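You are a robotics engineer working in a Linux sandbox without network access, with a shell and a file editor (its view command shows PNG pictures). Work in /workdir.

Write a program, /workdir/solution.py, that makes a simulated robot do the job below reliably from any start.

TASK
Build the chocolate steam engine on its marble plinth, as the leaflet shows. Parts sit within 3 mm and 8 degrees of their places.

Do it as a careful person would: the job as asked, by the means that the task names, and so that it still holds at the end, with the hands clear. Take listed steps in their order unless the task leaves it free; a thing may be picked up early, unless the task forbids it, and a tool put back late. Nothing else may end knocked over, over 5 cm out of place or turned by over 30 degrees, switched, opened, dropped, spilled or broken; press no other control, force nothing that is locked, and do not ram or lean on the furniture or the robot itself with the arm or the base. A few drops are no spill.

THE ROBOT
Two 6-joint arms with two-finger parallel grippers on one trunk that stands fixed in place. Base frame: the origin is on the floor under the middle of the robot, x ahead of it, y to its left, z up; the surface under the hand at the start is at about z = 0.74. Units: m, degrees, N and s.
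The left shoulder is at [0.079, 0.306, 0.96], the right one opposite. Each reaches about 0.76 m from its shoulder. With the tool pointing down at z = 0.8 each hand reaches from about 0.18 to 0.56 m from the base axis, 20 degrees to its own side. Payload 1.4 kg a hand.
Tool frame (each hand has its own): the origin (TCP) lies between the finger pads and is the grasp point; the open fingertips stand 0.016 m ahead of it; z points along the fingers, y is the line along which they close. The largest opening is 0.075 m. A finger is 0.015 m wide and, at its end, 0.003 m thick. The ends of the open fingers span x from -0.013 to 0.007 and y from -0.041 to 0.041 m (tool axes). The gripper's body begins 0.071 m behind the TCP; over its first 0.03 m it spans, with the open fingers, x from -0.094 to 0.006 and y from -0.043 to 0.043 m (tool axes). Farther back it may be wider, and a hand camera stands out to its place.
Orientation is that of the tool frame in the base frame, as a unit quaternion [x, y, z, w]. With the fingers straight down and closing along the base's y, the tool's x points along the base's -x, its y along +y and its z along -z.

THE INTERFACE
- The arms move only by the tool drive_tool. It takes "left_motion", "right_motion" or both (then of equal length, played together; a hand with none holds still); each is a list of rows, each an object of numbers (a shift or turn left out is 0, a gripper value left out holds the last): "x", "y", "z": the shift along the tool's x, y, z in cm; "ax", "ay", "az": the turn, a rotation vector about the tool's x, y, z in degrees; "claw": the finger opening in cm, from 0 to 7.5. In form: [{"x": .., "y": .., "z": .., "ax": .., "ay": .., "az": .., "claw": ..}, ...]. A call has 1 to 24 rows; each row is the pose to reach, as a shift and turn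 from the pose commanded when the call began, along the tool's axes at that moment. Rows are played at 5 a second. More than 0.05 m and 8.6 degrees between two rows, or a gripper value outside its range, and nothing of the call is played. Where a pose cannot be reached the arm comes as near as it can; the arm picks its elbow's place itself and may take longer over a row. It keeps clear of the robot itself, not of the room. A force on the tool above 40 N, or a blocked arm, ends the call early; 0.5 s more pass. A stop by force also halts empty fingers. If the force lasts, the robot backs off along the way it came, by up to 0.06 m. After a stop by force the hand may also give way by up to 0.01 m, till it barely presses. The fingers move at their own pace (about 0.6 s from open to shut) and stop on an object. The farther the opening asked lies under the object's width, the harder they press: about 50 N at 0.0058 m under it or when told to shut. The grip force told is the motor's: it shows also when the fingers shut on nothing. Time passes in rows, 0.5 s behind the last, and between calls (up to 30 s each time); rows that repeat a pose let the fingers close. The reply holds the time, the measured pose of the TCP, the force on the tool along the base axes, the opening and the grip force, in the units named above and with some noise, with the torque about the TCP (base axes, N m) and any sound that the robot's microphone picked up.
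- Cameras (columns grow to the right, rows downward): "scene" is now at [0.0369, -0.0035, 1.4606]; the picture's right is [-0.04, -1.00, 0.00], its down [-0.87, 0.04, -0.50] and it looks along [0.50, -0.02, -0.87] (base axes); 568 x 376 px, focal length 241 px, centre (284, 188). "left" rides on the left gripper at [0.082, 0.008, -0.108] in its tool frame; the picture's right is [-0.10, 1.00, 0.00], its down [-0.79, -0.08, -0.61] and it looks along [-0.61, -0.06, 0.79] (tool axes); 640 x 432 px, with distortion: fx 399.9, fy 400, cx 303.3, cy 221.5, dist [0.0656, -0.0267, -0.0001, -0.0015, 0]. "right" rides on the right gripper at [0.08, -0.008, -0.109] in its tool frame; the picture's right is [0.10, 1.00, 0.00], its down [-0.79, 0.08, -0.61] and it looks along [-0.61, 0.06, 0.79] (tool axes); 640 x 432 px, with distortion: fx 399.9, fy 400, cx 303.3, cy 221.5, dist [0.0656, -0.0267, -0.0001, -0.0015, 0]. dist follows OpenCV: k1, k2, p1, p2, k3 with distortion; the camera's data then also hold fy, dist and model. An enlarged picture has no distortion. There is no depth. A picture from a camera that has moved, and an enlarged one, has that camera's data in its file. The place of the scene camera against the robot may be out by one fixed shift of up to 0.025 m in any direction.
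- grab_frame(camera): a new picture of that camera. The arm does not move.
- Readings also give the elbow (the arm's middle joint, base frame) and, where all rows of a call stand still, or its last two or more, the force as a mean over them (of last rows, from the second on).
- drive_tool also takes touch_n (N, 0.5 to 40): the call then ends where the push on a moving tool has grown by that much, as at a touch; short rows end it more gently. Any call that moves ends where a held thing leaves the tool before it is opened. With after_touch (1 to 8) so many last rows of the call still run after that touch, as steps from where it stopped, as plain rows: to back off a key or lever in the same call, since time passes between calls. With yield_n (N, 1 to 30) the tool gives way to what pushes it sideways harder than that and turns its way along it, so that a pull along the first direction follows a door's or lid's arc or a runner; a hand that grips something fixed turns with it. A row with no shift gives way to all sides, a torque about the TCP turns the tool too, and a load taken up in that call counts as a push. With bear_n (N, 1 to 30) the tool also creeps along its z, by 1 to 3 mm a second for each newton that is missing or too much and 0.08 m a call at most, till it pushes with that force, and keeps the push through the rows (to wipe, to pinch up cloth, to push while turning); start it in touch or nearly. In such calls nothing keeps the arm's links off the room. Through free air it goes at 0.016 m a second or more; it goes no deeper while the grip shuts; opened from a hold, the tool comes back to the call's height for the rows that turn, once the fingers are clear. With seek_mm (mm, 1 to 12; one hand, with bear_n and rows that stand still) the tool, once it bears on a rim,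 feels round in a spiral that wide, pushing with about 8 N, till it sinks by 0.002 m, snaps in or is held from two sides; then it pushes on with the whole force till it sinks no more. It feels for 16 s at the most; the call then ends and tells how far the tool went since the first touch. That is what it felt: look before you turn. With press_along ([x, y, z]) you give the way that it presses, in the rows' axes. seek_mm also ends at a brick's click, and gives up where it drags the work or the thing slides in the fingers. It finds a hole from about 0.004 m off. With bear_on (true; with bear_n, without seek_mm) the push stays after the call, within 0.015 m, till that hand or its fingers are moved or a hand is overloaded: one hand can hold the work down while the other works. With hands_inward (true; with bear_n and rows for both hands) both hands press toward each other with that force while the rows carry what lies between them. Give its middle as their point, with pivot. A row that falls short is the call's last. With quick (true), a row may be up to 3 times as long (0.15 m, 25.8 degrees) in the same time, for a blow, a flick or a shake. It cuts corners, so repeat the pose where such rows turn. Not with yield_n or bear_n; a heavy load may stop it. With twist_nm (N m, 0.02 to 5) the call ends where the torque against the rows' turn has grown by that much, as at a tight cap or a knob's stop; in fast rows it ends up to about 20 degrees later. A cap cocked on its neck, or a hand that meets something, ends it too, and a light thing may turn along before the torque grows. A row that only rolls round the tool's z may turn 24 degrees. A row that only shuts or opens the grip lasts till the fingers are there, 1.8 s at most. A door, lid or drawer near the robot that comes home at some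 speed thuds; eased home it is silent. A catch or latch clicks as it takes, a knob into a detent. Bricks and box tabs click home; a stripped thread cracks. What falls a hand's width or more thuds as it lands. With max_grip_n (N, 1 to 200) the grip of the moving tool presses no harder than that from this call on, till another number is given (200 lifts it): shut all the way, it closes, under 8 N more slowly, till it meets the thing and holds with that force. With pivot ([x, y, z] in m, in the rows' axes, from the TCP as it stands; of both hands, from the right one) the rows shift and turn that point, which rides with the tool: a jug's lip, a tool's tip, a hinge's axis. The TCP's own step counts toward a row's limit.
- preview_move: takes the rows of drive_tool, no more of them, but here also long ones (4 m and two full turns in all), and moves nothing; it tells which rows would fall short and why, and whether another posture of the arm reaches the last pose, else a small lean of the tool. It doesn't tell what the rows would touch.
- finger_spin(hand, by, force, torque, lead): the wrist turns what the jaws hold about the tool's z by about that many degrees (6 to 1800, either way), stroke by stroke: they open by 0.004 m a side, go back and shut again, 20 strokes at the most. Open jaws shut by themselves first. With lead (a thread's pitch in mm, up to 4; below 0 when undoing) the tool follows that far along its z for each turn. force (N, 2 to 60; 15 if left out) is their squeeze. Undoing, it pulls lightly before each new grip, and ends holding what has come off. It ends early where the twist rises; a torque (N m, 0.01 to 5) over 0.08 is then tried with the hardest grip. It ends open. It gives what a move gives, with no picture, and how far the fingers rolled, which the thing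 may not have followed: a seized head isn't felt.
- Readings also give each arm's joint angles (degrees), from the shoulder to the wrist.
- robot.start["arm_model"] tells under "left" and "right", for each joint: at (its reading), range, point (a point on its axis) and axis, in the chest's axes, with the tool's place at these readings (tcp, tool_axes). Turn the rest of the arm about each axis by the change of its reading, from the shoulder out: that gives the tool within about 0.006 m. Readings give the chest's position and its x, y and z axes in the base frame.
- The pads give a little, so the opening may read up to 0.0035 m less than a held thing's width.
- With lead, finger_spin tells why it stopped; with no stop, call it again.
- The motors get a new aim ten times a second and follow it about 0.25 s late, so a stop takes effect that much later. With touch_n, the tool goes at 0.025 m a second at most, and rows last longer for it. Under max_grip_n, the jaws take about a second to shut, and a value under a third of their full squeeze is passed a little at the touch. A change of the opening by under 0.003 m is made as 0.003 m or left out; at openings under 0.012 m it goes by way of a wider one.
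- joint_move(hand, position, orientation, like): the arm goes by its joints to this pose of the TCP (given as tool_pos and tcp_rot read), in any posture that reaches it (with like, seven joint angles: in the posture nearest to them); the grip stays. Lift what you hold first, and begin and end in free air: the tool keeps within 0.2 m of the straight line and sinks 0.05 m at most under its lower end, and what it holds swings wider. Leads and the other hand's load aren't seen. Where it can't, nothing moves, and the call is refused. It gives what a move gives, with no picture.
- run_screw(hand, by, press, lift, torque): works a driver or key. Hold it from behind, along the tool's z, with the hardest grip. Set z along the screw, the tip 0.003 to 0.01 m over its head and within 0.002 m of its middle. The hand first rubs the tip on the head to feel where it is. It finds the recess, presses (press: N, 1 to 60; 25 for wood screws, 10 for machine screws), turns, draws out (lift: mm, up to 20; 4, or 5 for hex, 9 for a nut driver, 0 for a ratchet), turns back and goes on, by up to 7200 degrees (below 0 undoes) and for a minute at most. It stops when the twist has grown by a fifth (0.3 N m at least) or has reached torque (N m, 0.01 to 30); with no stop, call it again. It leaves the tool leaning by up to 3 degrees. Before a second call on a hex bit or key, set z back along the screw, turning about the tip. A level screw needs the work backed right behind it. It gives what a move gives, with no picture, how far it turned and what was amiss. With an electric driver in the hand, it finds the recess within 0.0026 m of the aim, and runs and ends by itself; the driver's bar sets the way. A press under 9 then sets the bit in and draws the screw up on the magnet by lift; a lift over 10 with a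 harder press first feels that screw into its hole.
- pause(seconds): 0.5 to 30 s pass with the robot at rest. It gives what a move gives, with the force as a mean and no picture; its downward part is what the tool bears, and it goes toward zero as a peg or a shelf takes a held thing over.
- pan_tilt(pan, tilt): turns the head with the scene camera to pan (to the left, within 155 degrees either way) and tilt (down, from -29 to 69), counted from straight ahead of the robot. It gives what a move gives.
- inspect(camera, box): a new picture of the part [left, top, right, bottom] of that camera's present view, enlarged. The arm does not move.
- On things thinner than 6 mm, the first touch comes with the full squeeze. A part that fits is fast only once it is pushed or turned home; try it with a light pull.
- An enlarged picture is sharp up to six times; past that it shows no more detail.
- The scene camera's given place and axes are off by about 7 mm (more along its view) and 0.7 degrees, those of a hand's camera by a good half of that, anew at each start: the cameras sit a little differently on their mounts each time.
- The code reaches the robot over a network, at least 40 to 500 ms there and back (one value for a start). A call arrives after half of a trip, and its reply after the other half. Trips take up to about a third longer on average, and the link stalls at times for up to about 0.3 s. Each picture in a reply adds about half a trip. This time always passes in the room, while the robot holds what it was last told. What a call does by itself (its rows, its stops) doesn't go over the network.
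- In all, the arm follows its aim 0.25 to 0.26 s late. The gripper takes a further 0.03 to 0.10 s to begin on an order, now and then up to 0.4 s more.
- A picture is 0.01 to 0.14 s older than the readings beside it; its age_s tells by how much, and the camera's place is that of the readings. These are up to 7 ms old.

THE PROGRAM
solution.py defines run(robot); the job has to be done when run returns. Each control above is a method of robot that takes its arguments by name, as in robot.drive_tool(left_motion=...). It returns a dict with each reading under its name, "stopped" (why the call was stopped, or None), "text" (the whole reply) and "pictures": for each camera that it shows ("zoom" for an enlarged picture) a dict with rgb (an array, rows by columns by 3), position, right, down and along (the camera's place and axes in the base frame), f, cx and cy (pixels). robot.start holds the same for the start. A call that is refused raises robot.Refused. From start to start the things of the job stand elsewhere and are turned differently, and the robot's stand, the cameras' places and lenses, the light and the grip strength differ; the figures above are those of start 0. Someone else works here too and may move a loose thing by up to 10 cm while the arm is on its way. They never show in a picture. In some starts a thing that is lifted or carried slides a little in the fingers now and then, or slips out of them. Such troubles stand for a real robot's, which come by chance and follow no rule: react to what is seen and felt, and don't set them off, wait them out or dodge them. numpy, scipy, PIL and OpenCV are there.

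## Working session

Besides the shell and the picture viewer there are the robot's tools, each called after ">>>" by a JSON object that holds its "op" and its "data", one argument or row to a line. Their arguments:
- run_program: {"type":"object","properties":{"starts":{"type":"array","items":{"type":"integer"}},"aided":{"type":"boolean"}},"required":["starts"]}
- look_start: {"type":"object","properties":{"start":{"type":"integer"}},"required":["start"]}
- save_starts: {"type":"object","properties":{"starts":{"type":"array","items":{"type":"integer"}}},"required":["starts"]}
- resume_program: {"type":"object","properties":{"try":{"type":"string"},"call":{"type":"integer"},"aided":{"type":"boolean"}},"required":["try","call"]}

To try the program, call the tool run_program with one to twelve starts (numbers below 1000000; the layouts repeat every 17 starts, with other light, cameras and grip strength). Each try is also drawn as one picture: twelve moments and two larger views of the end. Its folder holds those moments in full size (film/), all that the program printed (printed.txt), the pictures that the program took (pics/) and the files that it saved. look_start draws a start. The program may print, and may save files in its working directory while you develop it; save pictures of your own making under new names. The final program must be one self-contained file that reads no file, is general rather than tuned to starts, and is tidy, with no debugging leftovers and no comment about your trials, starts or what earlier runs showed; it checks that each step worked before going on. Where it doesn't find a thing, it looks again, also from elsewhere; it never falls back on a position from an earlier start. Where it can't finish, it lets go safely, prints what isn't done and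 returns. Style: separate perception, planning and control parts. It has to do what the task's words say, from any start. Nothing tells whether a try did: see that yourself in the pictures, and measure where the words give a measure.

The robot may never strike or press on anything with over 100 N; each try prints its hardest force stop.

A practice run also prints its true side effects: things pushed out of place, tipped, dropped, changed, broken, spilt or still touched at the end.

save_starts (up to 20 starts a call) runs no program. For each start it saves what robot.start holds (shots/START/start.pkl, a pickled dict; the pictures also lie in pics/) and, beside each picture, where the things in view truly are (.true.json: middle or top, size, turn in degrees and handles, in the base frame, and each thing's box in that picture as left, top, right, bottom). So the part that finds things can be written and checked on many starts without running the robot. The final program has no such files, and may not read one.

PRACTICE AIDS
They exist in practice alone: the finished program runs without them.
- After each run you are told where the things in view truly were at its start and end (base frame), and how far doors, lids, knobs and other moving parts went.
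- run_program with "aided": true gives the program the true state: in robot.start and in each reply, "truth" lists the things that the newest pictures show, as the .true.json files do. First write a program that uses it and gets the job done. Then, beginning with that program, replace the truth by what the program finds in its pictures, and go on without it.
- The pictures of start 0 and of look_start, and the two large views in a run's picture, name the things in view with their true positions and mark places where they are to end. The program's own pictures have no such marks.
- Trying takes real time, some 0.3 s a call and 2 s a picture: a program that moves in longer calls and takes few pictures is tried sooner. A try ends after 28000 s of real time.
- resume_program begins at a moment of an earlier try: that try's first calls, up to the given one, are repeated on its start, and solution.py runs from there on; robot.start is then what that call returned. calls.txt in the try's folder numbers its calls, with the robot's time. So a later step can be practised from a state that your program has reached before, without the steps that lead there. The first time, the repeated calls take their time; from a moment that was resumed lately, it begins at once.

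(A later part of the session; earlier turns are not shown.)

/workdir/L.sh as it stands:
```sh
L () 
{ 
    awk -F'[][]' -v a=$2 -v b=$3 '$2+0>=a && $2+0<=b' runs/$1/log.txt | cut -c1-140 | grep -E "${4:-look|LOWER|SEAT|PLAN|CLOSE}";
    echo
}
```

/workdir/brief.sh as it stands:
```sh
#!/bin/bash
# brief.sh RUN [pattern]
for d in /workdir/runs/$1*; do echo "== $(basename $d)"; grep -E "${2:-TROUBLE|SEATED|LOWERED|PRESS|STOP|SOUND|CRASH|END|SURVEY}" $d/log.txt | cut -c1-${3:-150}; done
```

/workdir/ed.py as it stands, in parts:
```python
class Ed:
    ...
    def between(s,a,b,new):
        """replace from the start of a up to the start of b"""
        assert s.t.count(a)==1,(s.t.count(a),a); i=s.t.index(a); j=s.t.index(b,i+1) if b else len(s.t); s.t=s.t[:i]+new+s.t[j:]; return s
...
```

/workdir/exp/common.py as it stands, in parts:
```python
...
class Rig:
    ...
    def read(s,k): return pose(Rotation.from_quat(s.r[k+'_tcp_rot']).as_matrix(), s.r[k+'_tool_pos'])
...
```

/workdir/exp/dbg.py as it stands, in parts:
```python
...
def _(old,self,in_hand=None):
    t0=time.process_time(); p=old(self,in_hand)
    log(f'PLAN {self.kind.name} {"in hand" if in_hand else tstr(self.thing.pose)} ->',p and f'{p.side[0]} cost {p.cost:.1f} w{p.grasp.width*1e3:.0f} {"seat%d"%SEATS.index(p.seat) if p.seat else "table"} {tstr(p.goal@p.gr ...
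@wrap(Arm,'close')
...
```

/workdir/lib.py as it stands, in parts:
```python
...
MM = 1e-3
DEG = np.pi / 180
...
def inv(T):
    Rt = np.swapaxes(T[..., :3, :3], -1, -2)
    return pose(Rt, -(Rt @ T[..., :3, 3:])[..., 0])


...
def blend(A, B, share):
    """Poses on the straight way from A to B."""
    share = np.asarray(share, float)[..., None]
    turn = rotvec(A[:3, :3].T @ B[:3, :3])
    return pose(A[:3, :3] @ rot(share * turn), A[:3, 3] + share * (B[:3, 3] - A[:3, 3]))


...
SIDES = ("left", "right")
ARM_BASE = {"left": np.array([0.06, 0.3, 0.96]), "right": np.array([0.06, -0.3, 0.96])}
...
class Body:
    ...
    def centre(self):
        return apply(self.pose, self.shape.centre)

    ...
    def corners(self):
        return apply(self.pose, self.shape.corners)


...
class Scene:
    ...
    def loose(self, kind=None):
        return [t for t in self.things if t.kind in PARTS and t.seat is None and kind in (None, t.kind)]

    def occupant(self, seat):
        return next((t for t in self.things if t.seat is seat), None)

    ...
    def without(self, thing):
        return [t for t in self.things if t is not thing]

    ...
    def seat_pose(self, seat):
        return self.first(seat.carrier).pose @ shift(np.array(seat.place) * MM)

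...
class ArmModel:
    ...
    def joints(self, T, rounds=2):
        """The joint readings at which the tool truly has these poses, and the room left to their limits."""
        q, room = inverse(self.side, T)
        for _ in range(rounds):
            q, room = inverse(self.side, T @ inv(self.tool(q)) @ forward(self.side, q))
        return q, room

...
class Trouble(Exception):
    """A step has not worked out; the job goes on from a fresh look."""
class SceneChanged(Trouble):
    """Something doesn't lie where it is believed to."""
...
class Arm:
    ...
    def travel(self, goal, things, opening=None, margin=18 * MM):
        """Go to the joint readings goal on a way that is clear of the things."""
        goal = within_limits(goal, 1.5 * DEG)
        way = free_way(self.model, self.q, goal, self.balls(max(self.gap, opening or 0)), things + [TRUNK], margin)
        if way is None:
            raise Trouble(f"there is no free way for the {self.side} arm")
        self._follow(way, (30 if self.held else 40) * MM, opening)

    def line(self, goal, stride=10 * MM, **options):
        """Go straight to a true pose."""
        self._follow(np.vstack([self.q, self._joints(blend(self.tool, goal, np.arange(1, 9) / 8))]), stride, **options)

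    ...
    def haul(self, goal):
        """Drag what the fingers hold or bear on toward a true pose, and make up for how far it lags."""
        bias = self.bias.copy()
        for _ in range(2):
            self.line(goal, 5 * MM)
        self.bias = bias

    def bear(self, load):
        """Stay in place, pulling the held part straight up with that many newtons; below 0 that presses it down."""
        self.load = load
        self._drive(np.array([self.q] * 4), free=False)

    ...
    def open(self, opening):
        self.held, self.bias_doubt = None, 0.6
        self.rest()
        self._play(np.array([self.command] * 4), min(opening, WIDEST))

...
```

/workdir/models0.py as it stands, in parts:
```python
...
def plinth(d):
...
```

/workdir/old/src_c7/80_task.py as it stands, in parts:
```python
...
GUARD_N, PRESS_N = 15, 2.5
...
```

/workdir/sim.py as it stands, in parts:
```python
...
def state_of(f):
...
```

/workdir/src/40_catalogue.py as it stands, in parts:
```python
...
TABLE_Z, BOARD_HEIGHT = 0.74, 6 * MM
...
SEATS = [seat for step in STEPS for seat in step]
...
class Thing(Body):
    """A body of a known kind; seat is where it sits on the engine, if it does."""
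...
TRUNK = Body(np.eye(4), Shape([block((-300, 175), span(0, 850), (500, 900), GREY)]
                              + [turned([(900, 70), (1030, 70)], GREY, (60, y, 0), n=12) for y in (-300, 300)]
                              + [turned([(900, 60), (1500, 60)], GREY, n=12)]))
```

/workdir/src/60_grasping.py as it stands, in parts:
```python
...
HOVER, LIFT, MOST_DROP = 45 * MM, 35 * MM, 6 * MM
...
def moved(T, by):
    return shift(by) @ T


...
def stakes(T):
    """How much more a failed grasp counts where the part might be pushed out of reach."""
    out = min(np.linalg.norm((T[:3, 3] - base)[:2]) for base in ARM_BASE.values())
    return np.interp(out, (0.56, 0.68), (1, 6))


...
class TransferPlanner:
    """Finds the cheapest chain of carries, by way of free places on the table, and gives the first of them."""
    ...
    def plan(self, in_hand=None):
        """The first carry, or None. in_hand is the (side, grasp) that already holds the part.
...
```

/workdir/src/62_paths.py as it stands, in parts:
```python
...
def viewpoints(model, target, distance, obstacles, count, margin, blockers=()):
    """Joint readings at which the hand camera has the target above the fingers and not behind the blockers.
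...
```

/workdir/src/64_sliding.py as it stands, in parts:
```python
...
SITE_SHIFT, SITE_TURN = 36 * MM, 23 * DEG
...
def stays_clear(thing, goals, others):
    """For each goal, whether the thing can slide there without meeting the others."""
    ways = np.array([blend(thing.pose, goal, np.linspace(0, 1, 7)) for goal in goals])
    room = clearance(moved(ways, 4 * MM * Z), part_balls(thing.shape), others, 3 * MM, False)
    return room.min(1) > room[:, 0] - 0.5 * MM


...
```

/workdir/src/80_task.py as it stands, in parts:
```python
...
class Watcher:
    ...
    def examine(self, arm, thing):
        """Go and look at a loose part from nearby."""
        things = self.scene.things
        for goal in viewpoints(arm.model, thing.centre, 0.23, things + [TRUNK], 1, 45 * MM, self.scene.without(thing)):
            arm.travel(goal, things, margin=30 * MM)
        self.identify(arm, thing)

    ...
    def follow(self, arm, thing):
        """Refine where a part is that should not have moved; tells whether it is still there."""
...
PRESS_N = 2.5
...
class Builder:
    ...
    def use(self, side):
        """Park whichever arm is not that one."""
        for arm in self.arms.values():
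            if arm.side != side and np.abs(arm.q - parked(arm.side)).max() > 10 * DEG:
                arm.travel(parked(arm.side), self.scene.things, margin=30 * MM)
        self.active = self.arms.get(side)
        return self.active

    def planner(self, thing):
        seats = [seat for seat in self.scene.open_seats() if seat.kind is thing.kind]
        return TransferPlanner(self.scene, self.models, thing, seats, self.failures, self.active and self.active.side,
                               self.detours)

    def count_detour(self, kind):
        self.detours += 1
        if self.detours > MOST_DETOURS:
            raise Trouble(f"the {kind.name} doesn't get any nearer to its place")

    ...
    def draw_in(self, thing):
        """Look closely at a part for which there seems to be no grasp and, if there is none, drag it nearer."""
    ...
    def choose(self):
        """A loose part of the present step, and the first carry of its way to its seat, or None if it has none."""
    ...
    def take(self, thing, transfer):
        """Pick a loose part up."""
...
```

```bash
cd /workdir && python3 - <<'E'
exec(open('/workdir/ed.py').read())
with Ed('40_catalogue.py') as R:
    R('(Y, 27.7))]), 30)','(Y, 27.7))]), 40)')
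with Ed('60_grasping.py') as R:
    R('''    seat: Seat
    cost: float
''','''    seat: Seat
    cost: float
    taking_cost: float
''')
    R('''goal.seat, float(cost))''','''goal.seat, float(cost),
                                float(source.best[arm, g]) if source else 0.0)''')
with Ed('62_paths.py') as R:
    R('''    if not len(fine):
        return []
''','''    if not len(fine):
        return viewpoints(model, target, distance + 0.04, obstacles, count, margin, blockers) if distance < 0.35 else []
''')
with Ed('64_sliding.py') as R:
    R('''SITE_SHIFT, SITE_TURN = 36 * MM, 23 * DEG
''','''SITE_SHIFT, SITE_TURN, OVERSHOOT = 33 * MM, 21 * DEG, 1.3
''')
    R('''    poses = poses[stays_clear(plinth, poses, scene.without(plinth) + [TRUNK])]''','''    poses = poses[stays_clear(plinth, [blend(plinth.pose, T, 1.1) for T in poses], scene.without(plinth) + [TRUNK])]''')
    R('''def dragging_stroke''','''def is_precarious(thing, transfer):
    """Whether a low part lies so far out that taking it in this way might well push it out of reach."""
    return transfer.taking_cost > 7 and stakes(thing.pose) > 3 and thing.corners[:, 2].max() < TABLE_Z + 42 * MM


def dragging_stroke''')
with Ed('80_task.py') as R:
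    R('arm.haul(transfer.goal @ inv(plinth.pose) @ arm.tool)','arm.haul(blend(plinth.pose, transfer.goal, OVERSHOOT) @ inv(plinth.pose) @ arm.tool)')
    R.between('    def draw_in(self','''        arm.bear(-PRESS_N)
        arm.line(moved(arm.tool, pull)''','''    def drag(self, arm, thing, tool, pull):
        """Bear on a part with the shut fingertips, and draw it along."""
        planned = thing.centre
        arm.travel(arm.model.joints(moved(tool, LIFT * Z))[0], self.scene.things, 0)
        for height in (10 * MM, 0):
            if not self.watcher.follow(arm, thing):
                raise SceneChanged(f"the {thing.kind.name} has moved")
            arm.line(moved(tool, thing.centre - planned + height * Z), 6 * MM, free=height > 0, touch_n=GUARD_N)
''')
    R('''        self.watcher.examine(arm, thing)

    # ---- taking''','''        self.watcher.examine(arm, thing)
        self.count_detour(thing.kind)

    # ---- taking''')
    R('''    # ---- leaving a part
''','''    def fetch(self):
        """Pick the next part up or, if a close look shows that it lies too far out for that, drag it nearer."""
        thing, transfer = self.choose()
        if transfer is None or is_precarious(thing, transfer):
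            arm = self.use(min(SIDES, key=lambda side: np.linalg.norm(thing.centre - ARM_BASE[side])))
            self.watcher.examine(arm, thing)
            transfer = self.planner(thing).plan()
            if transfer is None or (is_precarious(thing, transfer) and self.detours < 3):
                if stroke := dragging_stroke(arm.model, thing, self.scene.without(thing)):
                    return self.drag(arm, thing, *stroke)
            if transfer is None:
                raise Trouble(f"the {thing.kind.name} is out of reach")
        self.take(thing, transfer)

    # ---- leaving a part
''')
    R('''            thing, transfer = self.choose()
            if transfer:
                self.take(thing, transfer)
            else:
                self.draw_in(thing)
''','''            self.fetch()
''')
E
sed -i 's/cost {p.cost:.1f} w{p.grasp.width\*1e3:.0f} {"seat/cost {p.cost:.1f}\/{p.taking_cost:.0f} w{p.grasp.width*1e3:.0f} {"seat/' exp/dbg.py
python3 build.py exp/dbg.py exp/few.py; cat exp/few.py; cat > tmp/t.py <<'E'
from sim import *
np.set_printoptions(precision=0,suppress=True,linewidth=200)
for s in STARTS:
    sc0,models=state_of(s); o=[]
    for k,seat in enumerate(SEATS):
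        sc,models=state_of(s)
        for prior in SEATS[:k]:
            c=sorted(sc.loose(prior.kind),key=lambda t:t.centre[0])
            if sc.occupant(prior): continue
            if c: c[0].pose=sc.seat_pose(prior); c[0].seat=prior
            else: sc.things.append(Thing(sc.seat_pose(prior),prior.kind.shape,None,prior.kind,prior))
        c=sorted(sc.loose(seat.kind),key=lambda t:t.centre[0])
        if not c or sc.occupant(seat): continue
        t=c[0]; r=min(np.linalg.norm((t.centre-ARM_BASE[m.side]-m.state[m.SHIFT])[:2]) for m in models)
        if r<.66: continue
        p=TransferPlanner(sc,models,t,[seat]).plan()
        o.append(f"{t.kind.name[:4]} r{r*1e3:.0f} "+(f"{p.cost:.0f}/{p.taking_cost:.0f}{'P' if is_precarious(t,p) else ''}" if p else 'None'))
    print(s,' | '.join(o),flush=True)
E
(timeout 560 python3 -c "STARTS=[4,7,17,1,2,20,22,23,26];exec(open('tmp/t.py').read())" > tmp/o1 2>&1 & timeout 560 python3 -c "STARTS=[16,8,10,28,29,30,14,15];exec(open('tmp/t.py').read())" > tmp/o2 2>&1; wait); cat tmp/o1 tmp/o2
```

```text
MOST_TROUBLES=4
4 bunk r692 12/2
7 boil r740 19/9 | cab r726 15/6 | truf r730 None | roof r694 9/3
17 sand r702 14/9P
1 boil r697 11/2 | stea r666 7/3
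2 foot r714 7/2 | bunk r715 13/7 | truf r716 25/17P
20 
22 
23 roof r694 10/7
26 whee r696 8/1 | stea r685 15/4
16 stea r682 6/2 | roof r734 None
8 boil r701 10/2
10 boil r704 7/4 | cab r762 25/17
28 boil r674 10/3 | roof r661 7/2
29 
30 whee r669 7/1 | truf r668 9/3
14 roof r704 8/3
15 
```

>>> {"op": "run_program", "data": {
  "starts": [1,2,4,7,8,10,15,16]
}}

```text
start 1: the program ran to its end; ended at 914 s after 719 calls; force stops 0; side effects: none; picture: runs/021_start1/film.png
truly, at the start (base frame, m): marble track plinth middle [0.356, 0.115, 0.774], turned -1.0 degrees; chocolate wheelset middle [0.293, 0.236, 0.757], turned -53.0 degrees; chocolate wheelset middle [0.375, 0.222, 0.757], turned 154.0 degrees; chocolate wheelset middle [0.333, 0.342, 0.757], turned -168.0 degrees; chocolate footplate middle [0.521, 0.305, 0.755], turned 84.0 degrees; chocolate boiler middle [0.754, 0.358, 0.768], turned 57.0 degrees; chocolate funnel middle [0.657, -0.43, 0.758], turned -17.0 degrees; steam dome middle [0.719, -0.282, 0.751], turned 16.0 degrees; sand dome middle [0.611, -0.151, 0.754], turned -103.0 degrees; chocolate lamp middle [0.314, -0.147, 0.75], turned 13.0 degrees; chocolate cab middle [0.622, 0.036, 0.768], turned 172.0 degrees; cab roof middle [0.548, 0.478, 0.755], turned -106.0 degrees; coal bunker middle [0.402, -0.166, 0.756], turned -61.0 degrees; coal truffle middle [0.535, 0.114, 0.752], turned 116.0 degrees; coal truffle middle [0.36, -0.078, 0.752], turned -12.0 degrees; parts board middle [0.54, -0.231, 0.743], turned -92.0 degrees
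truly, at the end (base frame, m): marble track plinth middle [0.356, 0.115, 0.774], turned -1.0 degrees; chocolate wheelset middle [0.348, 0.114, 0.782], turned -1.0 degrees; chocolate wheelset middle [0.301, 0.115, 0.782], turned 179.0 degrees; chocolate wheelset middle [0.413, 0.114, 0.782], turned 179.0 degrees; chocolate footplate middle [0.352, 0.115, 0.81], turned -2.0 degrees; chocolate boiler middle [0.322, 0.115, 0.838], turned -1.0 degrees; chocolate funnel middle [0.29, 0.115, 0.876], turned 88.0 degrees; steam dome middle [0.32, 0.116, 0.869], turned 149.0 degrees; sand dome middle [0.349, 0.116, 0.866], turned -59.0 degrees; chocolate lamp middle [0.262, 0.117, 0.82], turned -151.0 degrees; chocolate cab middle [0.396, 0.113, 0.838], turned 179.0 degrees; cab roof middle [0.396, 0.113, 0.869], turned 179.0 degrees; coal bunker middle [0.435, 0.113, 0.822], turned -1.0 degrees; coal truffle middle [0.435, 0.101, 0.835], turned -4.0 degrees; coal truffle middle [0.435, 0.125, 0.835], turned 14.0 degrees
The engine is built.

start 2: the program ran to its end; ended at 1179 s after 747 calls; force stops 0; side effects: none; picture: runs/021_start2/film.png
truly, at the start (base frame, m): marble track plinth middle [0.478, 0.095, 0.774], turned 92.0 degrees; chocolate wheelset middle [0.498, 0.376, 0.763], turned 31.0 degrees; chocolate wheelset middle [0.596, 0.446, 0.763], turned -179.0 degrees; chocolate wheelset middle [0.345, 0.466, 0.757], turned 163.0 degrees; chocolate footplate middle [0.76, 0.412, 0.754], turned -171.0 degrees; chocolate boiler middle [0.387, 0.284, 0.768], turned 93.0 degrees; chocolate funnel middle [0.531, -0.181, 0.764], turned -173.0 degrees; steam dome middle [0.535, -0.42, 0.751], turned -57.0 degrees; sand dome middle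 [0.493, -0.07, 0.754], turned 54.0 degrees; chocolate lamp middle [0.515, -0.328, 0.756], turned -120.0 degrees; chocolate cab middle [0.46, -0.153, 0.771], turned 115.0 degrees; cab roof middle [0.638, 0.517, 0.755], turned -94.0 degrees; coal bunker middle [0.753, -0.148, 0.756], turned -117.0 degrees; coal truffle middle [0.769, -0.295, 0.752], turned 161.0 degrees; coal truffle middle [0.646, -0.349, 0.749], turned 176.0 degrees; parts board middle [0.603, 0.398, 0.745], turned -90.0 degrees
truly, at the end (base frame, m): marble track plinth middle [0.478, 0.095, 0.774], turned 92.0 degrees; chocolate wheelset middle [0.475, 0.15, 0.782], turned -88.0 degrees; chocolate wheelset middle [0.477, 0.086, 0.782], turned 92.0 degrees; chocolate wheelset middle [0.48, 0.039, 0.782], turned 91.0 degrees; chocolate footplate middle [0.478, 0.091, 0.81], turned 92.0 degrees; chocolate boiler middle [0.478, 0.061, 0.838], turned 92.0 degrees; chocolate funnel middle [0.479, 0.029, 0.876], turned -171.0 degrees; steam dome middle [0.479, 0.059, 0.869], turned 50.0 degrees; chocolate lamp middle [0.48, 0.002, 0.82], turned 76.0 degrees; chocolate cab middle [0.476, 0.134, 0.838], turned 92.0 degrees; cab roof middle [0.638, 0.517, 0.755], turned -94.0 degrees; coal bunker middle [0.475, 0.174, 0.822], turned -89.0 degrees
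Trouble: the sand dome has moved.
Trouble: the sand dome has moved.
Trouble: the sand dome has moved.
Trouble: the sand dome has moved.
Not in place: sand dome, truffle, truffle, roof.

start 4: the program ran to its end; ended at 774 s after 519 calls; force stops 0; side effects: none; picture: runs/021_start4/film.png
truly, at the start (base frame, m): marble track plinth middle [0.641, 0.089, 0.774], turned 89.0 degrees; chocolate wheelset middle [0.499, 0.217, 0.757], turned 42.0 degrees; chocolate wheelset middle [0.537, 0.122, 0.757], turned -152.0 degrees; chocolate wheelset middle [0.328, 0.295, 0.757], turned -167.0 degrees; chocolate footplate middle [0.701, 0.398, 0.755], turned -15.0 degrees; chocolate boiler middle [0.35, 0.119, 0.768], turned -125.0 degrees; chocolate funnel middle [0.466, -0.253, 0.764], turned -95.0 degrees; steam dome middle [0.459, -0.152, 0.757], turned 118.0 degrees; sand dome middle [0.594, -0.092, 0.754], turned 176.0 degrees; chocolate lamp middle [0.418, -0.211, 0.75], turned 103.0 degrees; chocolate cab middle [0.514, -0.348, 0.774], turned 106.0 degrees; cab roof middle [0.66, 0.521, 0.755], turned 147.0 degrees; coal bunker middle [0.739, -0.251, 0.755], turned 114.0 degrees; coal truffle middle [0.499, 0.178, 0.752], turned -170.0 degrees; coal truffle middle [0.549, -0.253, 0.758], turned 42.0 degrees; parts board middle [0.591, 0.405, 0.745], turned -87.0 degrees
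truly, at the end (base frame, m): marble track plinth middle [0.62, 0.07, 0.774], turned 65.0 degrees; chocolate wheelset middle [0.616, 0.063, 0.782], turned 65.0 degrees; chocolate wheelset middle [0.596, 0.019, 0.782], turned -114.0 degrees; chocolate wheelset middle [0.643, 0.12, 0.782], turned -115.0 degrees; chocolate footplate middle [0.617, 0.066, 0.81], turned 65.0 degrees; chocolate boiler middle [0.604, 0.039, 0.838], turned 65.0 degrees; chocolate funnel middle [0.466, -0.253, 0.764], turned -95.0 degrees; steam dome middle [0.459, -0.152, 0.757], turned 118.0 degrees; chocolate cab middle [0.514, -0.348, 0.774], turned 106.0 degrees; cab roof middle [0.66, 0.521, 0.755], turned 147.0 degrees; coal bunker middle [0.819, -0.197, 0.752], turned 113.0 degrees; coal truffle middle [0.499, 0.178, 0.752], turned -170.0 degrees; coal truffle middle [0.549, -0.253, 0.758], turned 42.0 degrees
Trouble: the engine is not where it was.
Trouble: the engine is not where it was.
Trouble: the footplate has slipped out of the fingers.
Trouble: there is no way to take the bunker to its place.
Not in place: bunker, cab, lamp, funnel, steam dome, sand dome, truffle, truffle, roof.

start 7: the program ran to its end; ended at 1676 s after 889 calls; force stops 0; side effects: none; picture: runs/021_start7/film.png
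truly, at the start (base frame, m): marble track plinth middle [0.517, 0.033, 0.774], turned -7.0 degrees; chocolate wheelset middle [0.489, 0.54, 0.757], turned -34.0 degrees; chocolate wheelset middle [0.532, 0.151, 0.757], turned -87.0 degrees; chocolate wheelset middle [0.424, 0.432, 0.757], turned -156.0 degrees; chocolate footplate middle [0.392, 0.241, 0.749], turned -121.0 degrees; chocolate boiler middle [0.777, 0.425, 0.773], turned -116.0 degrees; chocolate funnel middle [0.589, -0.346, 0.764], turned -7.0 degrees; steam dome middle [0.654, -0.309, 0.757], turned 105.0 degrees; sand dome middle [0.512, -0.076, 0.748], turned -89.0 degrees; chocolate cab middle [0.723, 0.035, 0.768], turned 22.0 degrees; cab roof middle [0.745, 0.307, 0.755], turned -16.0 degrees; coal bunker middle [0.496, -0.254, 0.758], turned 71.0 degrees; coal truffle middle [0.779, -0.38, 0.752], turned -91.0 degrees; coal truffle middle [0.511, -0.18, 0.758], turned 157.0 degrees; parts board middle [0.641, 0.342, 0.745], turned -91.0 degrees
truly, at the end (base frame, m): marble track plinth middle [0.483, 0.029, 0.774], turned 14.0 degrees; chocolate wheelset middle [0.539, 0.043, 0.782], turned 14.0 degrees; chocolate wheelset middle [0.43, 0.016, 0.782], turned -166.0 degrees; chocolate wheelset middle [0.476, 0.027, 0.782], turned -166.0 degrees; chocolate footplate middle [0.479, 0.028, 0.81], turned 13.0 degrees; chocolate boiler middle [0.45, 0.021, 0.838], turned 13.0 degrees; chocolate funnel middle [0.419, 0.014, 0.876], turned 50.0 degrees; sand dome middle [0.477, 0.028, 0.866], turned -92.0 degrees; chocolate lamp middle [0.392, 0.008, 0.82], turned -78.0 degrees; chocolate cab middle [0.52, 0.038, 0.838], turned 13.0 degrees; cab roof middle [0.745, 0.307, 0.755], turned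 -16.0 degrees; coal bunker middle [0.56, 0.047, 0.822], turned -166.0 degrees; coal truffle middle [0.555, 0.057, 0.835], turned 125.0 degrees
Trouble: the fingers have not closed squarely on the cab.
Trouble: the truffle doesn't sit in its place.
Trouble: the truffle is out of reach.
Trouble: the truffle is out of reach.
Not in place: truffle, truffle, roof.

start 8: the program ran to its end; ended at 453 s after 384 calls; force stops 0; side effects: none; picture: runs/021_start8/film.png
truly, at the start (base frame, m): marble track plinth middle [0.376, 0.22, 0.774], turned -4.0 degrees; chocolate wheelset middle [0.63, 0.294, 0.757], turned -79.0 degrees; chocolate wheelset middle [0.616, 0.449, 0.763], turned -149.0 degrees; chocolate wheelset middle [0.41, 0.507, 0.757], turned -132.0 degrees; chocolate footplate middle [0.595, 0.638, 0.754], turned 74.0 degrees; chocolate boiler middle [0.712, 0.552, 0.774], turned 70.0 degrees; chocolate funnel middle [0.327, 0.071, 0.758], turned -144.0 degrees; steam dome middle [0.511, 0.044, 0.757], turned -34.0 degrees; chocolate lamp middle [0.651, -0.051, 0.756], turned 62.0 degrees; chocolate cab middle [0.578, 0.206, 0.768], turned -74.0 degrees; cab roof middle [0.463, 0.373, 0.749], turned 0.0 degrees; coal bunker middle [0.519, -0.308, 0.752], turned 135.0 degrees; coal truffle middle [0.485, -0.028, 0.758], turned 25.0 degrees; coal truffle middle [0.514, 0.092, 0.758], turned -179.0 degrees; parts board middle [0.592, -0.026, 0.743], turned -92.0 degrees; parts board middle [0.599, 0.492, 0.745], turned -87.0 degrees
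truly, at the end (base frame, m): marble track plinth middle [0.376, 0.22, 0.774], turned -4.0 degrees; chocolate wheelset middle [0.32, 0.224, 0.782], turned 175.0 degrees; chocolate wheelset middle [0.432, 0.216, 0.782], turned 176.0 degrees; chocolate wheelset middle [0.367, 0.22, 0.782], turned 175.0 degrees; chocolate footplate middle [0.372, 0.22, 0.81], turned -4.0 degrees; chocolate boiler middle [0.343, 0.222, 0.838], turned -4.0 degrees; chocolate funnel middle [0.327, 0.071, 0.758], turned -144.0 degrees; steam dome middle [0.511, 0.044, 0.757], turned -34.0 degrees; chocolate cab middle [0.578, 0.206, 0.768], turned -74.0 degrees; cab roof middle [0.463, 0.373, 0.749], turned 0.0 degrees; coal bunker middle [0.519, -0.308, 0.752], turned 135.0 degrees; coal truffle middle [0.485, -0.028, 0.758], turned 25.0 degrees; coal truffle middle [0.514, 0.092, 0.758], turned -179.0 degrees
Trouble: the right arm was stopped: stopped in row 4 (right hand): the arm was blocked (forearm on something outside); the commanded pose is now the measured one.
Trouble: the right arm was stopped: stopped in row 2 (right hand): the arm was blocked; the commanded pose is now the measured one.
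Trouble: the right arm was stopped: stopped in row 3 (right hand): the arm was blocked; the commanded pose is now the measured one.
Trouble: the right arm was stopped: stopped in row 2 (right hand): the arm was blocked; the commanded pose is now the measured one.
Not in place: bunker, cab, lamp, funnel, steam dome, sand dome, truffle, truffle, roof.

start 10: the program ran to its end; ended at 542 s after 333 calls; force stops 0; side effects: none; picture: runs/021_start10/film.png
truly, at the start (base frame, m): marble track plinth middle [0.482, 0.037, 0.774], turned -93.0 degrees; chocolate wheelset middle [0.37, 0.12, 0.757], turned 48.0 degrees; chocolate wheelset middle [0.519, 0.424, 0.763], turned 0.0 degrees; chocolate wheelset middle [0.28, 0.4, 0.757], turned 148.0 degrees; chocolate footplate middle [0.634, 0.207, 0.755], turned 86.0 degrees; chocolate boiler middle [0.742, 0.397, 0.768], turned -53.0 degrees; chocolate funnel middle [0.476, -0.438, 0.751], turned -167.0 degrees; steam dome middle [0.27, -0.232, 0.751], turned -17.0 degrees; sand dome middle [0.354, -0.159, 0.748], turned 162.0 degrees; chocolate lamp middle [0.638, -0.099, 0.75], turned -14.0 degrees; chocolate cab middle [0.812, -0.222, 0.768], turned 149.0 degrees; cab roof middle [0.336, 0.513, 0.749], turned -173.0 degrees; coal bunker middle [0.622, -0.02, 0.752], turned 108.0 degrees; coal truffle middle [0.506, -0.258, 0.758], turned 139.0 degrees; coal truffle middle [0.599, -0.241, 0.758], turned 107.0 degrees; parts board middle [0.55, 0.323, 0.745], turned -86.0 degrees
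truly, at the end (base frame, m): marble track plinth middle [0.523, -0.004, 0.774], turned -92.0 degrees; chocolate wheelset middle [0.521, -0.06, 0.782], turned 88.0 degrees; chocolate wheelset middle [0.525, 0.052, 0.782], turned 88.0 degrees; chocolate wheelset middle [0.524, 0.004, 0.782], turned 89.0 degrees; chocolate footplate middle [0.341, -0.005, 0.749], turned 61.0 degrees; chocolate boiler middle [0.742, 0.397, 0.768], turned -53.0 degrees; chocolate funnel middle [0.476, -0.438, 0.751], turned -167.0 degrees; steam dome middle [0.27, -0.232, 0.751], turned -17.0 degrees; sand dome middle [0.354, -0.159, 0.748], turned 162.0 degrees; chocolate cab middle [0.812, -0.222, 0.768], turned 149.0 degrees; cab roof middle [0.336, 0.513, 0.749], turned -173.0 degrees; coal bunker middle [0.622, -0.02, 0.752], turned 108.0 degrees; coal truffle middle [0.506, -0.258, 0.758], turned 139.0 degrees; coal truffle middle [0.599, -0.241, 0.758], turned 107.0 degrees
Trouble: the engine is not where it was.
Trouble: something is in the way of the footplate.
Trouble: something is in the way of the footplate.
Trouble: something is in the way of the footplate.
Not in place: footplate, boiler, bunker, cab, lamp, funnel, steam dome, sand dome, truffle, truffle, roof.

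start 15: the program ran to its end; ended at 1173 s after 872 calls; force stops 0; side effects: none; picture: runs/021_start15/film.png
truly, at the start (base frame, m): marble track plinth middle [0.534, -0.046, 0.774], turned -94.0 degrees; chocolate wheelset middle [0.295, 0.271, 0.757], turned -57.0 degrees; chocolate wheelset middle [0.334, -0.004, 0.757], turned -12.0 degrees; chocolate wheelset middle [0.511, 0.433, 0.757], turned 71.0 degrees; chocolate footplate middle [0.543, 0.263, 0.755], turned -89.0 degrees; chocolate boiler middle [0.64, -0.024, 0.768], turned -84.0 degrees; chocolate funnel middle [0.37, -0.354, 0.758], turned 1.0 degrees; steam dome middle [0.672, -0.198, 0.754], turned -142.0 degrees; sand dome middle [0.646, -0.15, 0.748], turned -72.0 degrees; chocolate cab middle [0.488, -0.29, 0.774], turned -94.0 degrees; cab roof middle [0.345, 0.14, 0.749], turned -41.0 degrees; coal bunker middle [0.479, -0.492, 0.756], turned -154.0 degrees; coal truffle middle [0.551, -0.494, 0.749], turned -7.0 degrees; coal truffle middle [0.451, -0.23, 0.758], turned -166.0 degrees; parts board middle [0.561, -0.343, 0.743], turned -90.0 degrees; parts board middle [0.543, 0.259, 0.745], turned -89.0 degrees
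truly, at the end (base frame, m): marble track plinth middle [0.534, -0.046, 0.774], turned -94.0 degrees; chocolate wheelset middle [0.538, 0.01, 0.782], turned 86.0 degrees; chocolate wheelset middle [0.53, -0.101, 0.782], turned -94.0 degrees; chocolate wheelset middle [0.534, -0.038, 0.782], turned -94.0 degrees; chocolate footplate middle [0.534, -0.041, 0.81], turned -94.0 degrees; chocolate boiler middle [0.535, -0.012, 0.838], turned -94.0 degrees; chocolate funnel middle [0.537, 0.02, 0.876], turned 57.0 degrees; steam dome middle [0.535, -0.01, 0.869], turned -153.0 degrees; sand dome middle [0.533, -0.039, 0.866], turned -47.0 degrees; chocolate cab middle [0.531, -0.084, 0.838], turned 85.0 degrees; cab roof middle [0.532, -0.084, 0.869], turned -95.0 degrees; coal bunker middle [0.528, -0.124, 0.822], turned -94.0 degrees; coal truffle middle [0.54, -0.127, 0.835], turned 160.0 degrees; coal truffle middle [0.516, -0.122, 0.835], turned 102.0 degrees
Trouble: something is in the way of the wheelset.
The engine is built.

start 16: the program ran to its end; ended at 1285 s after 966 calls; force stops 0; side effects: none; picture: runs/021_start16/film.png
truly, at the start (base frame, m): marble track plinth middle [0.54, 0.028, 0.774], turned 175.0 degrees; chocolate wheelset middle [0.592, 0.103, 0.757], turned 68.0 degrees; chocolate wheelset middle [0.34, 0.289, 0.757], turned -155.0 degrees; chocolate wheelset middle [0.387, 0.392, 0.757], turned -94.0 degrees; chocolate footplate middle [0.572, 0.361, 0.755], turned 86.0 degrees; chocolate boiler middle [0.714, 0.345, 0.773], turned 166.0 degrees; chocolate funnel middle [0.708, -0.287, 0.751], turned 103.0 degrees; steam dome middle [0.742, -0.31, 0.751], turned 152.0 degrees; chocolate lamp middle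 [0.348, -0.295, 0.75], turned 129.0 degrees; chocolate cab middle [0.433, -0.41, 0.773], turned -57.0 degrees; cab roof middle [0.792, 0.232, 0.749], turned 16.0 degrees; coal truffle middle [0.549, -0.238, 0.758], turned -30.0 degrees; coal truffle middle [0.432, -0.099, 0.752], turned -75.0 degrees; parts board middle [0.563, -0.308, 0.743], turned -90.0 degrees; parts board middle [0.576, 0.284, 0.745], turned -87.0 degrees
truly, at the end (base frame, m): marble track plinth middle [0.514, 0.054, 0.774], turned 151.0 degrees; chocolate wheelset middle [0.464, 0.081, 0.782], turned -29.0 degrees; chocolate wheelset middle [0.522, 0.05, 0.782], turned 151.0 degrees; chocolate wheelset middle [0.562, 0.027, 0.782], turned 151.0 degrees; chocolate footplate middle [0.517, 0.052, 0.81], turned 151.0 degrees; chocolate boiler middle [0.542, 0.038, 0.838], turned 152.0 degrees; chocolate funnel middle [0.57, 0.023, 0.876], turned 77.0 degrees; steam dome middle [0.544, 0.037, 0.869], turned 155.0 degrees; sand dome middle [0.519, 0.051, 0.866], turned -2.0 degrees; chocolate cab middle [0.48, 0.072, 0.838], turned -29.0 degrees; cab roof middle [0.48, 0.072, 0.869], turned -28.0 degrees; coal bunker middle [0.444, 0.092, 0.822], turned -29.0 degrees; coal truffle middle [0.436, 0.081, 0.835], turned -13.0 degrees; coal truffle middle [0.449, 0.102, 0.835], turned -44.0 degrees
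The engine is built.
```

```bash
cd /workdir; ./brief.sh 021 "SITE|STROKE|TROUBLE|CRASH|STOP|SOUND|END|LOWERED False|SEATED False" 150
```

```text
== 021_start1
[  46] SITE None 6s
[ 719] END open [] cpu 112
== 021_start10
[  31] TROUBLE the engine is not where it was
[  72] SITE None 4s
[ 289] TROUBLE something is in the way of the footplate
[ 300] TROUBLE something is in the way of the footplate
[ 311] TROUBLE something is in the way of the footplate
[ 333] END open ['footplate', 'boiler', 'bunker', 'cab', 'lamp', 'funnel', 'steam dome', 'sand dome', 'truffle', 'truffle', 'roof'] cpu 46
== 021_start15
[  49] SITE None 4s
[ 210] TROUBLE something is in the way of the wheelset
[ 872] END open [] cpu 120
== 021_start16
[  48] SITE left cost 8.6 w28 [-23.3 23.3] -21 27s
[ 861] STROKE roof (808,238,742) 0^ yaw16 r 733 (805,240,770) 60v yaw-95 tip [9.6 -0.8 11.3] q [-0.6 87.7 34.3 -2.7 -4.8 -86.9] pull [-44.8 3.7 0.]
[ 935] LOWERED False [-5.6 -0.8 6.7] 1.6
[ 966] END open [] cpu 167
== 021_start2
[  47] SITE None 4s
[ 311] LOWERED False [2.4 -2.4 6.9] 1.5
[ 325] LOWERED False [-1.2 -2. 6.9] 3.5
[ 341] LOWERED False [-1.3 -2.9 6.8] 2.0
[ 356] LOWERED False [1.9 -0.9 3.5] 9.1
[ 375] LOWERED False [2.5 -2.7 7.3] 2.6
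[ 641] TROUBLE the sand dome has moved
[ 679] TROUBLE the sand dome has moved
[ 712] TROUBLE the sand dome has moved
[ 745] TROUBLE the sand dome has moved
[ 747] END open ['sand dome', 'truffle', 'truffle', 'roof'] cpu 113
== 021_start4
[  48] TROUBLE the engine is not where it was
[  73] SITE left cost 10.1 w16 [-23.3 -23.3] -21 14s
[ 161] TROUBLE the engine is not where it was
[ 362] STOP stopped in row 5 (left hand): the held thing left the tool; the commanded pose is now the measured one []
[ 362] TROUBLE the footplate has slipped out of the fingers
[ 517] TROUBLE there is no way to take the bunker to its place
[ 519] END open ['bunker', 'cab', 'lamp', 'funnel', 'steam dome', 'sand dome', 'truffle', 'truffle', 'roof'] cpu 95
== 021_start7
[  47] SITE left cost 0.2 w28 [-33. 0.] 21 40s
[ 500] TROUBLE the fingers have not closed squarely on the cab
[ 838] TROUBLE the truffle doesn't sit in its place
[ 838] SEATED False truffle [-1.6 -0.6 -2.] 2.1
[ 869] STROKE truffle (567,57,822) 1^ yaw-32 r 559 None
[ 869] TROUBLE the truffle is out of reach
[ 888] STROKE truffle (567,57,822) 1^ yaw-32 r 559 None
[ 888] TROUBLE the truffle is out of reach
[ 889] END open ['truffle', 'truffle', 'roof'] cpu 290
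== 021_start8
[  45] SITE None 5s
[ 356] STOP stopped in row 4 (right hand): the arm was blocked (forearm on something outside); the commanded pose is now the measured one []
[ 356] TROUBLE the right arm was stopped: stopped in row 4 (right hand): the arm was blocked (forearm on something outside); the commanded pose is now
[ 365] STOP stopped in row 2 (right hand): the arm was blocked; the commanded pose is now the measured one []
[ 365] TROUBLE the right arm was stopped: stopped in row 2 (right hand): the arm was blocked; the commanded pose is now the measured one
[ 374] STOP stopped in row 3 (right hand): the arm was blocked; the commanded pose is now the measured one []
[ 374] TROUBLE the right arm was stopped: stopped in row 3 (right hand): the arm was blocked; the commanded pose is now the measured one
[ 383] STOP stopped in row 2 (right hand): the arm was blocked; the commanded pose is now the measured one []
[ 383] TROUBLE the right arm was stopped: stopped in row 2 (right hand): the arm was blocked; the commanded pose is now the measured one
[ 384] END open ['bunker', 'cab', 'lamp', 'funnel', 'steam dome', 'sand dome', 'truffle', 'truffle', 'roof'] cpu 65
```

```bash
cd /workdir && . ./L.sh; L 021_start10 255 300 . ; L 021_start15 196 222 .; L 021_start8 340 366 .
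```

```text
[ 257] look45 d=0.7mm 0.1deg sup 0.90 cab:0.55/37 
[ 257] identified footplate [-1.5 1. 0.3] 0.2 views 1
[ 257] PLAN footplate (349,-13,740) 0^ yaw60 -> l cost 2.4/1 w54 seat3 (534,-9,819) 15v yaw-93 from (347,-15,759) 15v yaw60 0s
[ 258] travel l q=[-58 53 72 64 12 62] miss [-1.2 0.7 -0.3] 0.4
[ 261] look46 d=0.5mm 0.1deg sup 0.40 plin:0.17/114 
[ 261] identified footplate [-1.4 0.5 1.5] 0.9 views 1
[ 262] line miss [0.1 -0. -0.7] 0.3 F=[-0. -1. -0.]
[ 265] look47 d=0.4mm 0.0deg sup 0.93  
[ 266] line miss [0.4 -1.5 1.4] 0.2 F=[-2. 1. 1.]
[ 268] settle True n=2 to [-0. 0.5 0.4] 0.2
[ 271] look48 d=0.1mm 0.0deg sup 0.96  
[ 274] CLOSE gap 52.9 F 24.9 moved [-1.1 -0.4 0.5]
[ 275] line miss [-0.5 0.5 -0.4] 0.2 F=[1. -1. -2.]
[ 278] look49 d=0.3mm 0.1deg sup 0.58 plin:0.49/70 held 0.99/322 [-1. 0. -0. 0.1 -0. 0.1]
[ 278] PLAN footplate in hand -> l cost 1.5/0 w54 seat3 (534,-8,818) 15v yaw-93 0s
[ 280] travel l q=[-24 68 31 77 -15 -112] miss [1.9 -2.3 2.1] 0.8
[ 283] look50 d=2.5mm 0.2deg sup 0.76  held 0.98/322 [-0. -0. 0. -0.1 -0. -0.]
[ 283] engine edges 46.0
[ 284] travel l q=[-26 52 63 62 -15 -114] miss [6. -3.5 8.] 1.5
[ 287] look51 d=5.8mm 1.4deg sup 0.79  held 0.97/290 [0. 0. -0. 0.1 0. 0.]
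[ 288] travel l q=[-24 68 32 77 -15 -112] miss [4.4 -1.5 10.] 2.4
[ 289] line miss [-2.9 2. -7.1] 1.4 F=[-8. 2. -2.]
[ 289] TROUBLE something is in the way of the footplate
[ 290] line miss [-0.6 0.8 -0.3] 0.2 F=[4. -1. -1.]
[ 290] PLAN footplate in hand -> l cost 1.8/0 w54 seat3 (534,-8,818) 15v yaw-93 0s
[ 291] travel l q=[-24 69 30 78 -15 -111] miss [-0.7 -0.1 -0.4] 0.5
[ 294] look52 d=0.8mm 0.1deg sup 0.75  held 0.97/319 [-0. 0. 0. -0.1 -0. 0.]
[ 294] engine edges 45.0
[ 295] travel l q=[-26 51 63 61 -14 -114] miss [6.6 -3. 7.4] 1.0
[ 298] look53 d=4.5mm 1.0deg sup 0.79  held 0.97/287 [-0. 0. -0. 0.2 0. 0.]
[ 299] travel l q=[-24 68 31 77 -15 -112] miss [0.8 -1.2 3.2] 1.1
[ 300] line miss [-4.7 2.2 -10.2] 1.4 F=[-1. 1. -1.]
[ 300] TROUBLE something is in the way of the footplate

[ 197] look34 d=0.7mm 0.1deg sup 0.81  held 0.80/356 [-0.1 -0. -0.1 -0.2 -0. 0.1]
[ 200] settle False n=3 to [1.7 -1.1 2.2] 0.1
[ 203] look35 d=0.8mm 0.0deg sup 0.82  held 0.82/355 [-0. 0. 0. -0. -0. -0.]
[ 205] settle True n=2 to [0.2 0. -1.1] 0.1
[ 208] look36 d=0.3mm 0.1deg sup 0.82  held 0.80/363 [0.1 0. -0. 0.1 -0. 0.]
[ 209] line miss [1.5 -0.5 4.7] 0.5 F=[-2. 0. -0.]
[ 210] line miss [-1.3 0.9 -4.] 0.3 F=[-1. 1. -1.]
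[ 210] TROUBLE something is in the way of the wheelset
[ 211] line miss [-0.2 0.4 1.] 0.1 F=[3. -2. -1.]
[ 211] PLAN wheelset in hand -> l cost 2.6/0 w52 seat1 (547,-24,787) 45v yaw84 0s
[ 213] travel l q=[-27 68 37 55 -43 62] miss [1. -0.2 0.] 0.3
[ 216] look37 d=4.5mm 0.9deg sup 0.73 stea:0.52/87 held 0.82/482 [-0. -0.1 -0.1 -0.1 0. 0.2]
[ 216] NARROW [-0. -2. 0.] 33 24
[ 217] line miss [-0.3 1.1 -1.5] 0.2 F=[-0. 0. -0.]
[ 220] settle False n=3 to [1.2 -0.1 3.1] 0.2

[ 341] settle True n=3 to [0.2 0. 0.9] 0.2
[ 344] look65 d=0.8mm 0.2deg sup 0.92  held 0.86/314 [-0.3 -0. 0.2 -0. -0.3 -0.]
[ 345] line miss [-0.4 -0.6 -0.7] 0.1 F=[0. 0. 0.]
[ 348] look66 d=0.3mm 0.0deg sup 0.91  held 0.89/312 [0. 0. -0. 0. 0. -0.]
[ 348] LOWERED True [0.1 0.5 0.5] 0.1
[ 351] line miss [0.7 -0.4 -0.2] 0.1 F=[-0. -0. -0.]
[ 354] look67 d=0.4mm 0.1deg sup 0.92  
[ 354] SEATED True boiler [0.3 0.5 0.1] 0.1
[ 354] PLAN bunker (519,-303,740) 3^ yaw136 -> r cost 5.0/0 w53 table (410,43,761) 0v yaw-60 from (517,-303,761) 3v yaw136 1s
[ 355] travel l q=[80 -10 112 70 0 0] miss [0.6 1. -1.3] 0.5
[ 356] STOP stopped in row 4 (right hand): the arm was blocked (forearm on something outside); the commanded pose is now the measured one []
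[ 356] TROUBLE the right arm was stopped: stopped in row 4 (right hand): the arm was blocked (forearm on something outside); the commanded p
[ 364] ENGINE moved 0.0
[ 364] FORGOT []
[ 364] SURVEY68 missing []
[ 364] PLAN bunker (519,-303,740) 3^ yaw136 -> r cost 4.6/0 w53 table (410,43,761) 0v yaw-60 from (517,-303,761) 3v yaw136 1s
[ 365] STOP stopped in row 2 (right hand): the arm was blocked; the commanded pose is now the measured one []
[ 365] TROUBLE the right arm was stopped: stopped in row 2 (right hand): the arm was blocked; the commanded pose is now the measured one
```

View /workdir/runs/021_start8/film.png

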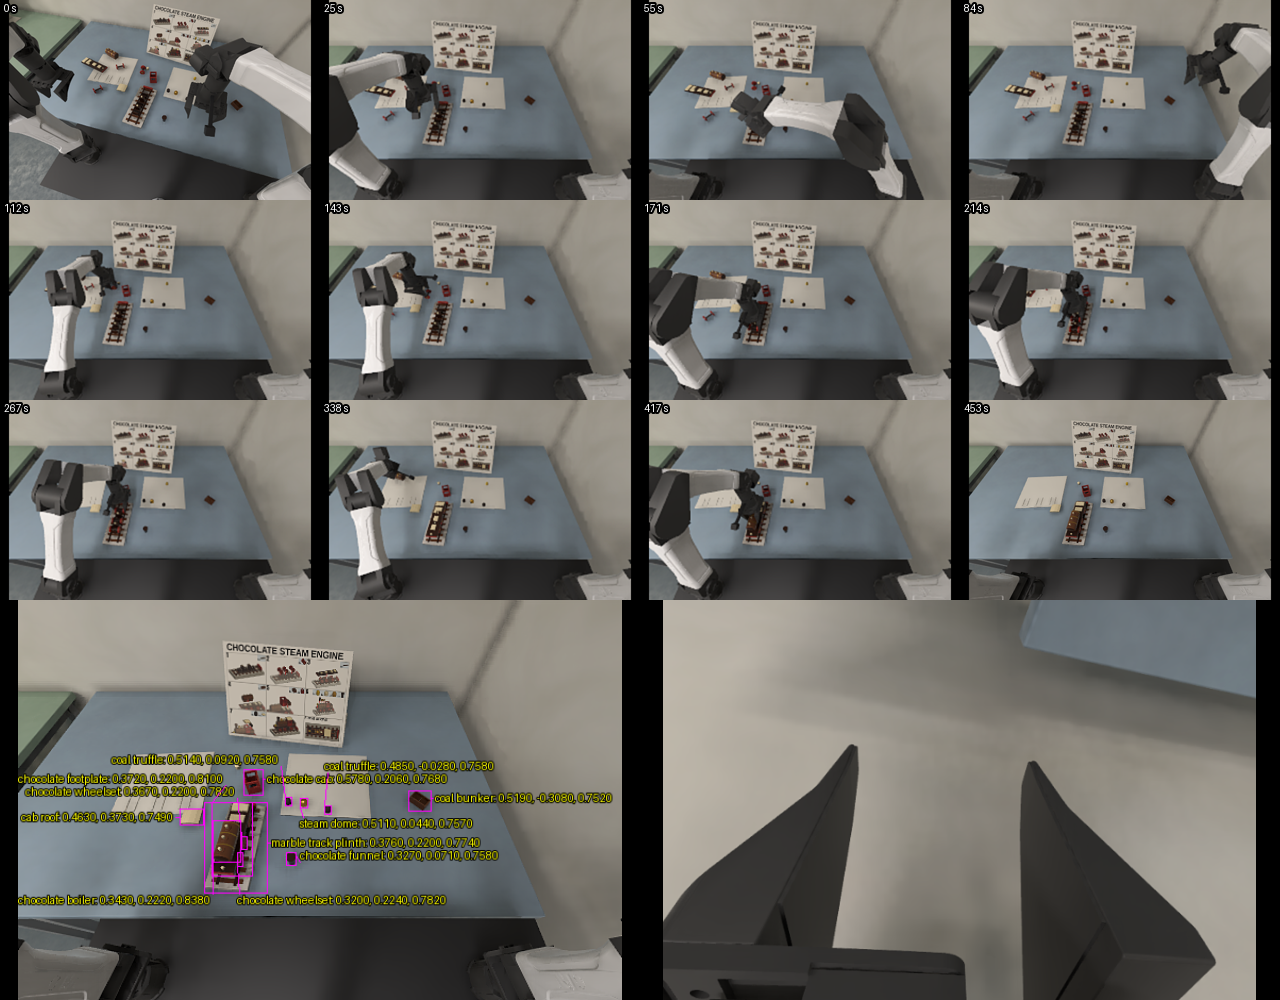

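```bash
cd /workdir && sed -n 44,54p src/54_finding.py; cat rec.py; python3 - <<'E'
import glob,cv2,numpy as np
ims=[]
for s in (1,2,4,7,8,10,15,16,17,20,22,23,26,28,29,30):
    f=sorted(glob.glob(f'runs/0[12][17]_start{s}/look001.jpg'))[-1]; im=cv2.resize(cv2.imread(f),(400,265),interpolation=cv2.INTER_AREA); cv2.putText(im,str(s%17),(5,20),0,.7,(0,255,255),2); ims.append(im)
cv2.imwrite('tmp/a.png',np.vstack([np.hstack(ims[i:i+4]) for i in range(0,16,4)]))
E
```

```text
def table_outline(view, stride):
    """Which cells of a coarse grid lie within the outline of the table top."""
    top = cv2.morphologyEx((view.chart(8)[..., TABLE] > 0.9).astype(np.uint8), cv2.MORPH_OPEN, np.ones((3, 3)))
    count, labels, stats, _ = cv2.connectedComponentsWithStats(top)
    mask = np.zeros(view.size[::-1] // stride, np.uint8)
    if count > 1:
        cells = np.argwhere(labels == 1 + stats[1:, cv2.CC_STAT_AREA].argmax())[:, ::-1]
        cv2.fillConvexPoly(mask, cv2.convexHull(((cells + 0.5) * 8 / stride).astype(np.int32)), 1)
    return mask > 0


"""Recorded looks of a run, as views again."""
import sys; sys.path.insert(0,'/workdir')
from lib import *
import pickle,glob,time
np.set_printoptions(precision=2,suppress=True,linewidth=200)
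U=np.r_[[1e3]*3,[1/DEG]*3]
KINDS={k.name:k for k in FIXTURES+PARTS}
def records(d):
    f=open(f'/workdir/runs/{d}/looks.pkl','rb'); R={}
    while True:
        try: r=pickle.load(f); r['dir']=d; R[r['n']]=r
        except (EOFError,pickle.UnpicklingError): return R
def things_of(L): return [Thing(T,KINDS[n].shape,sp,KINDS[n],None if s is None else SEATS[s]) for n,T,s,sp in L]
def held_of(h): return h and Thing(h[1],KINDS[h[0]].shape,kind=KINDS[h[0]])
def view_of(r,before=False):
    rgb=cv2.imread(f"/workdir/runs/{r['dir']}/look{r['n']:03d}.jpg")[...,::-1].astype(np.float32); riders=[]; held=None
    if 'mount' in r:
        riders=[Body(inv(r['mount']),s) for s in finger_shapes(r['gap'])]; held=held_of(r['held0' if before else 'held'])
        if held: riders.append(Body(inv(r['mount'])@held.pose,held.shape))
    v=View(rgb,r['f'],r['centre'],Body(r['prior'][0] if before else r['camera'],None,r['prior'][1]),r['tint'],riders)
    return v,things_of(r['before' if before and 'before' in r else 'things']),held
def overlay(view,edges):
    im=(255*(np.clip(view.smooth,0,255)/255.)**.7).astype(np.uint8)
    for e in edges:
        if not len(e.points): continue
        loc,miss,w=e.match(.5*MM)
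        for u,k in zip(view.pixels(loc),w): cv2.circle(im,tuple(int(round(c*8)) for c in u),11,(0,255,0) if k>.2 else (255,0,255),-1,cv2.LINE_AA,3)
    return im[...,::-1].copy()
def picture(r):
    v,T,held=view_of(r); shown=[t for t in T if v.may_show(t)]; E=[Edges(v,t,shown,2*MM) for t in shown]
    if held:
        b=v.placed_riders()[-1]; v.riders=v.riders[:-1]; E.append(Edges(v,b,shown+[b],2*MM))
    return overlay(v,E)
def sheet(ims,names,cols=None,w=None):
    cols=cols or (1 if len(ims)==1 else 2 if len(ims)<=4 else 3); w=w or (1100 if cols==1 else 680 if cols==2 else 500); out=[]
    for im,n in zip(ims,names):
        im=cv2.resize(im,(w,int(w*ims[0].shape[0]/ims[0].shape[1])),interpolation=cv2.INTER_AREA); cv2.putText(im,str(n),(5,22),0,.7,(0,255,255),2); out.append(im)
    while len(out)%cols: out.append(0*out[0])
    cv2.imwrite('/workdir/tmp/a.png',np.vstack([np.hstack(out[i:i+cols]) for i in range(0,len(out),cols)]))
```

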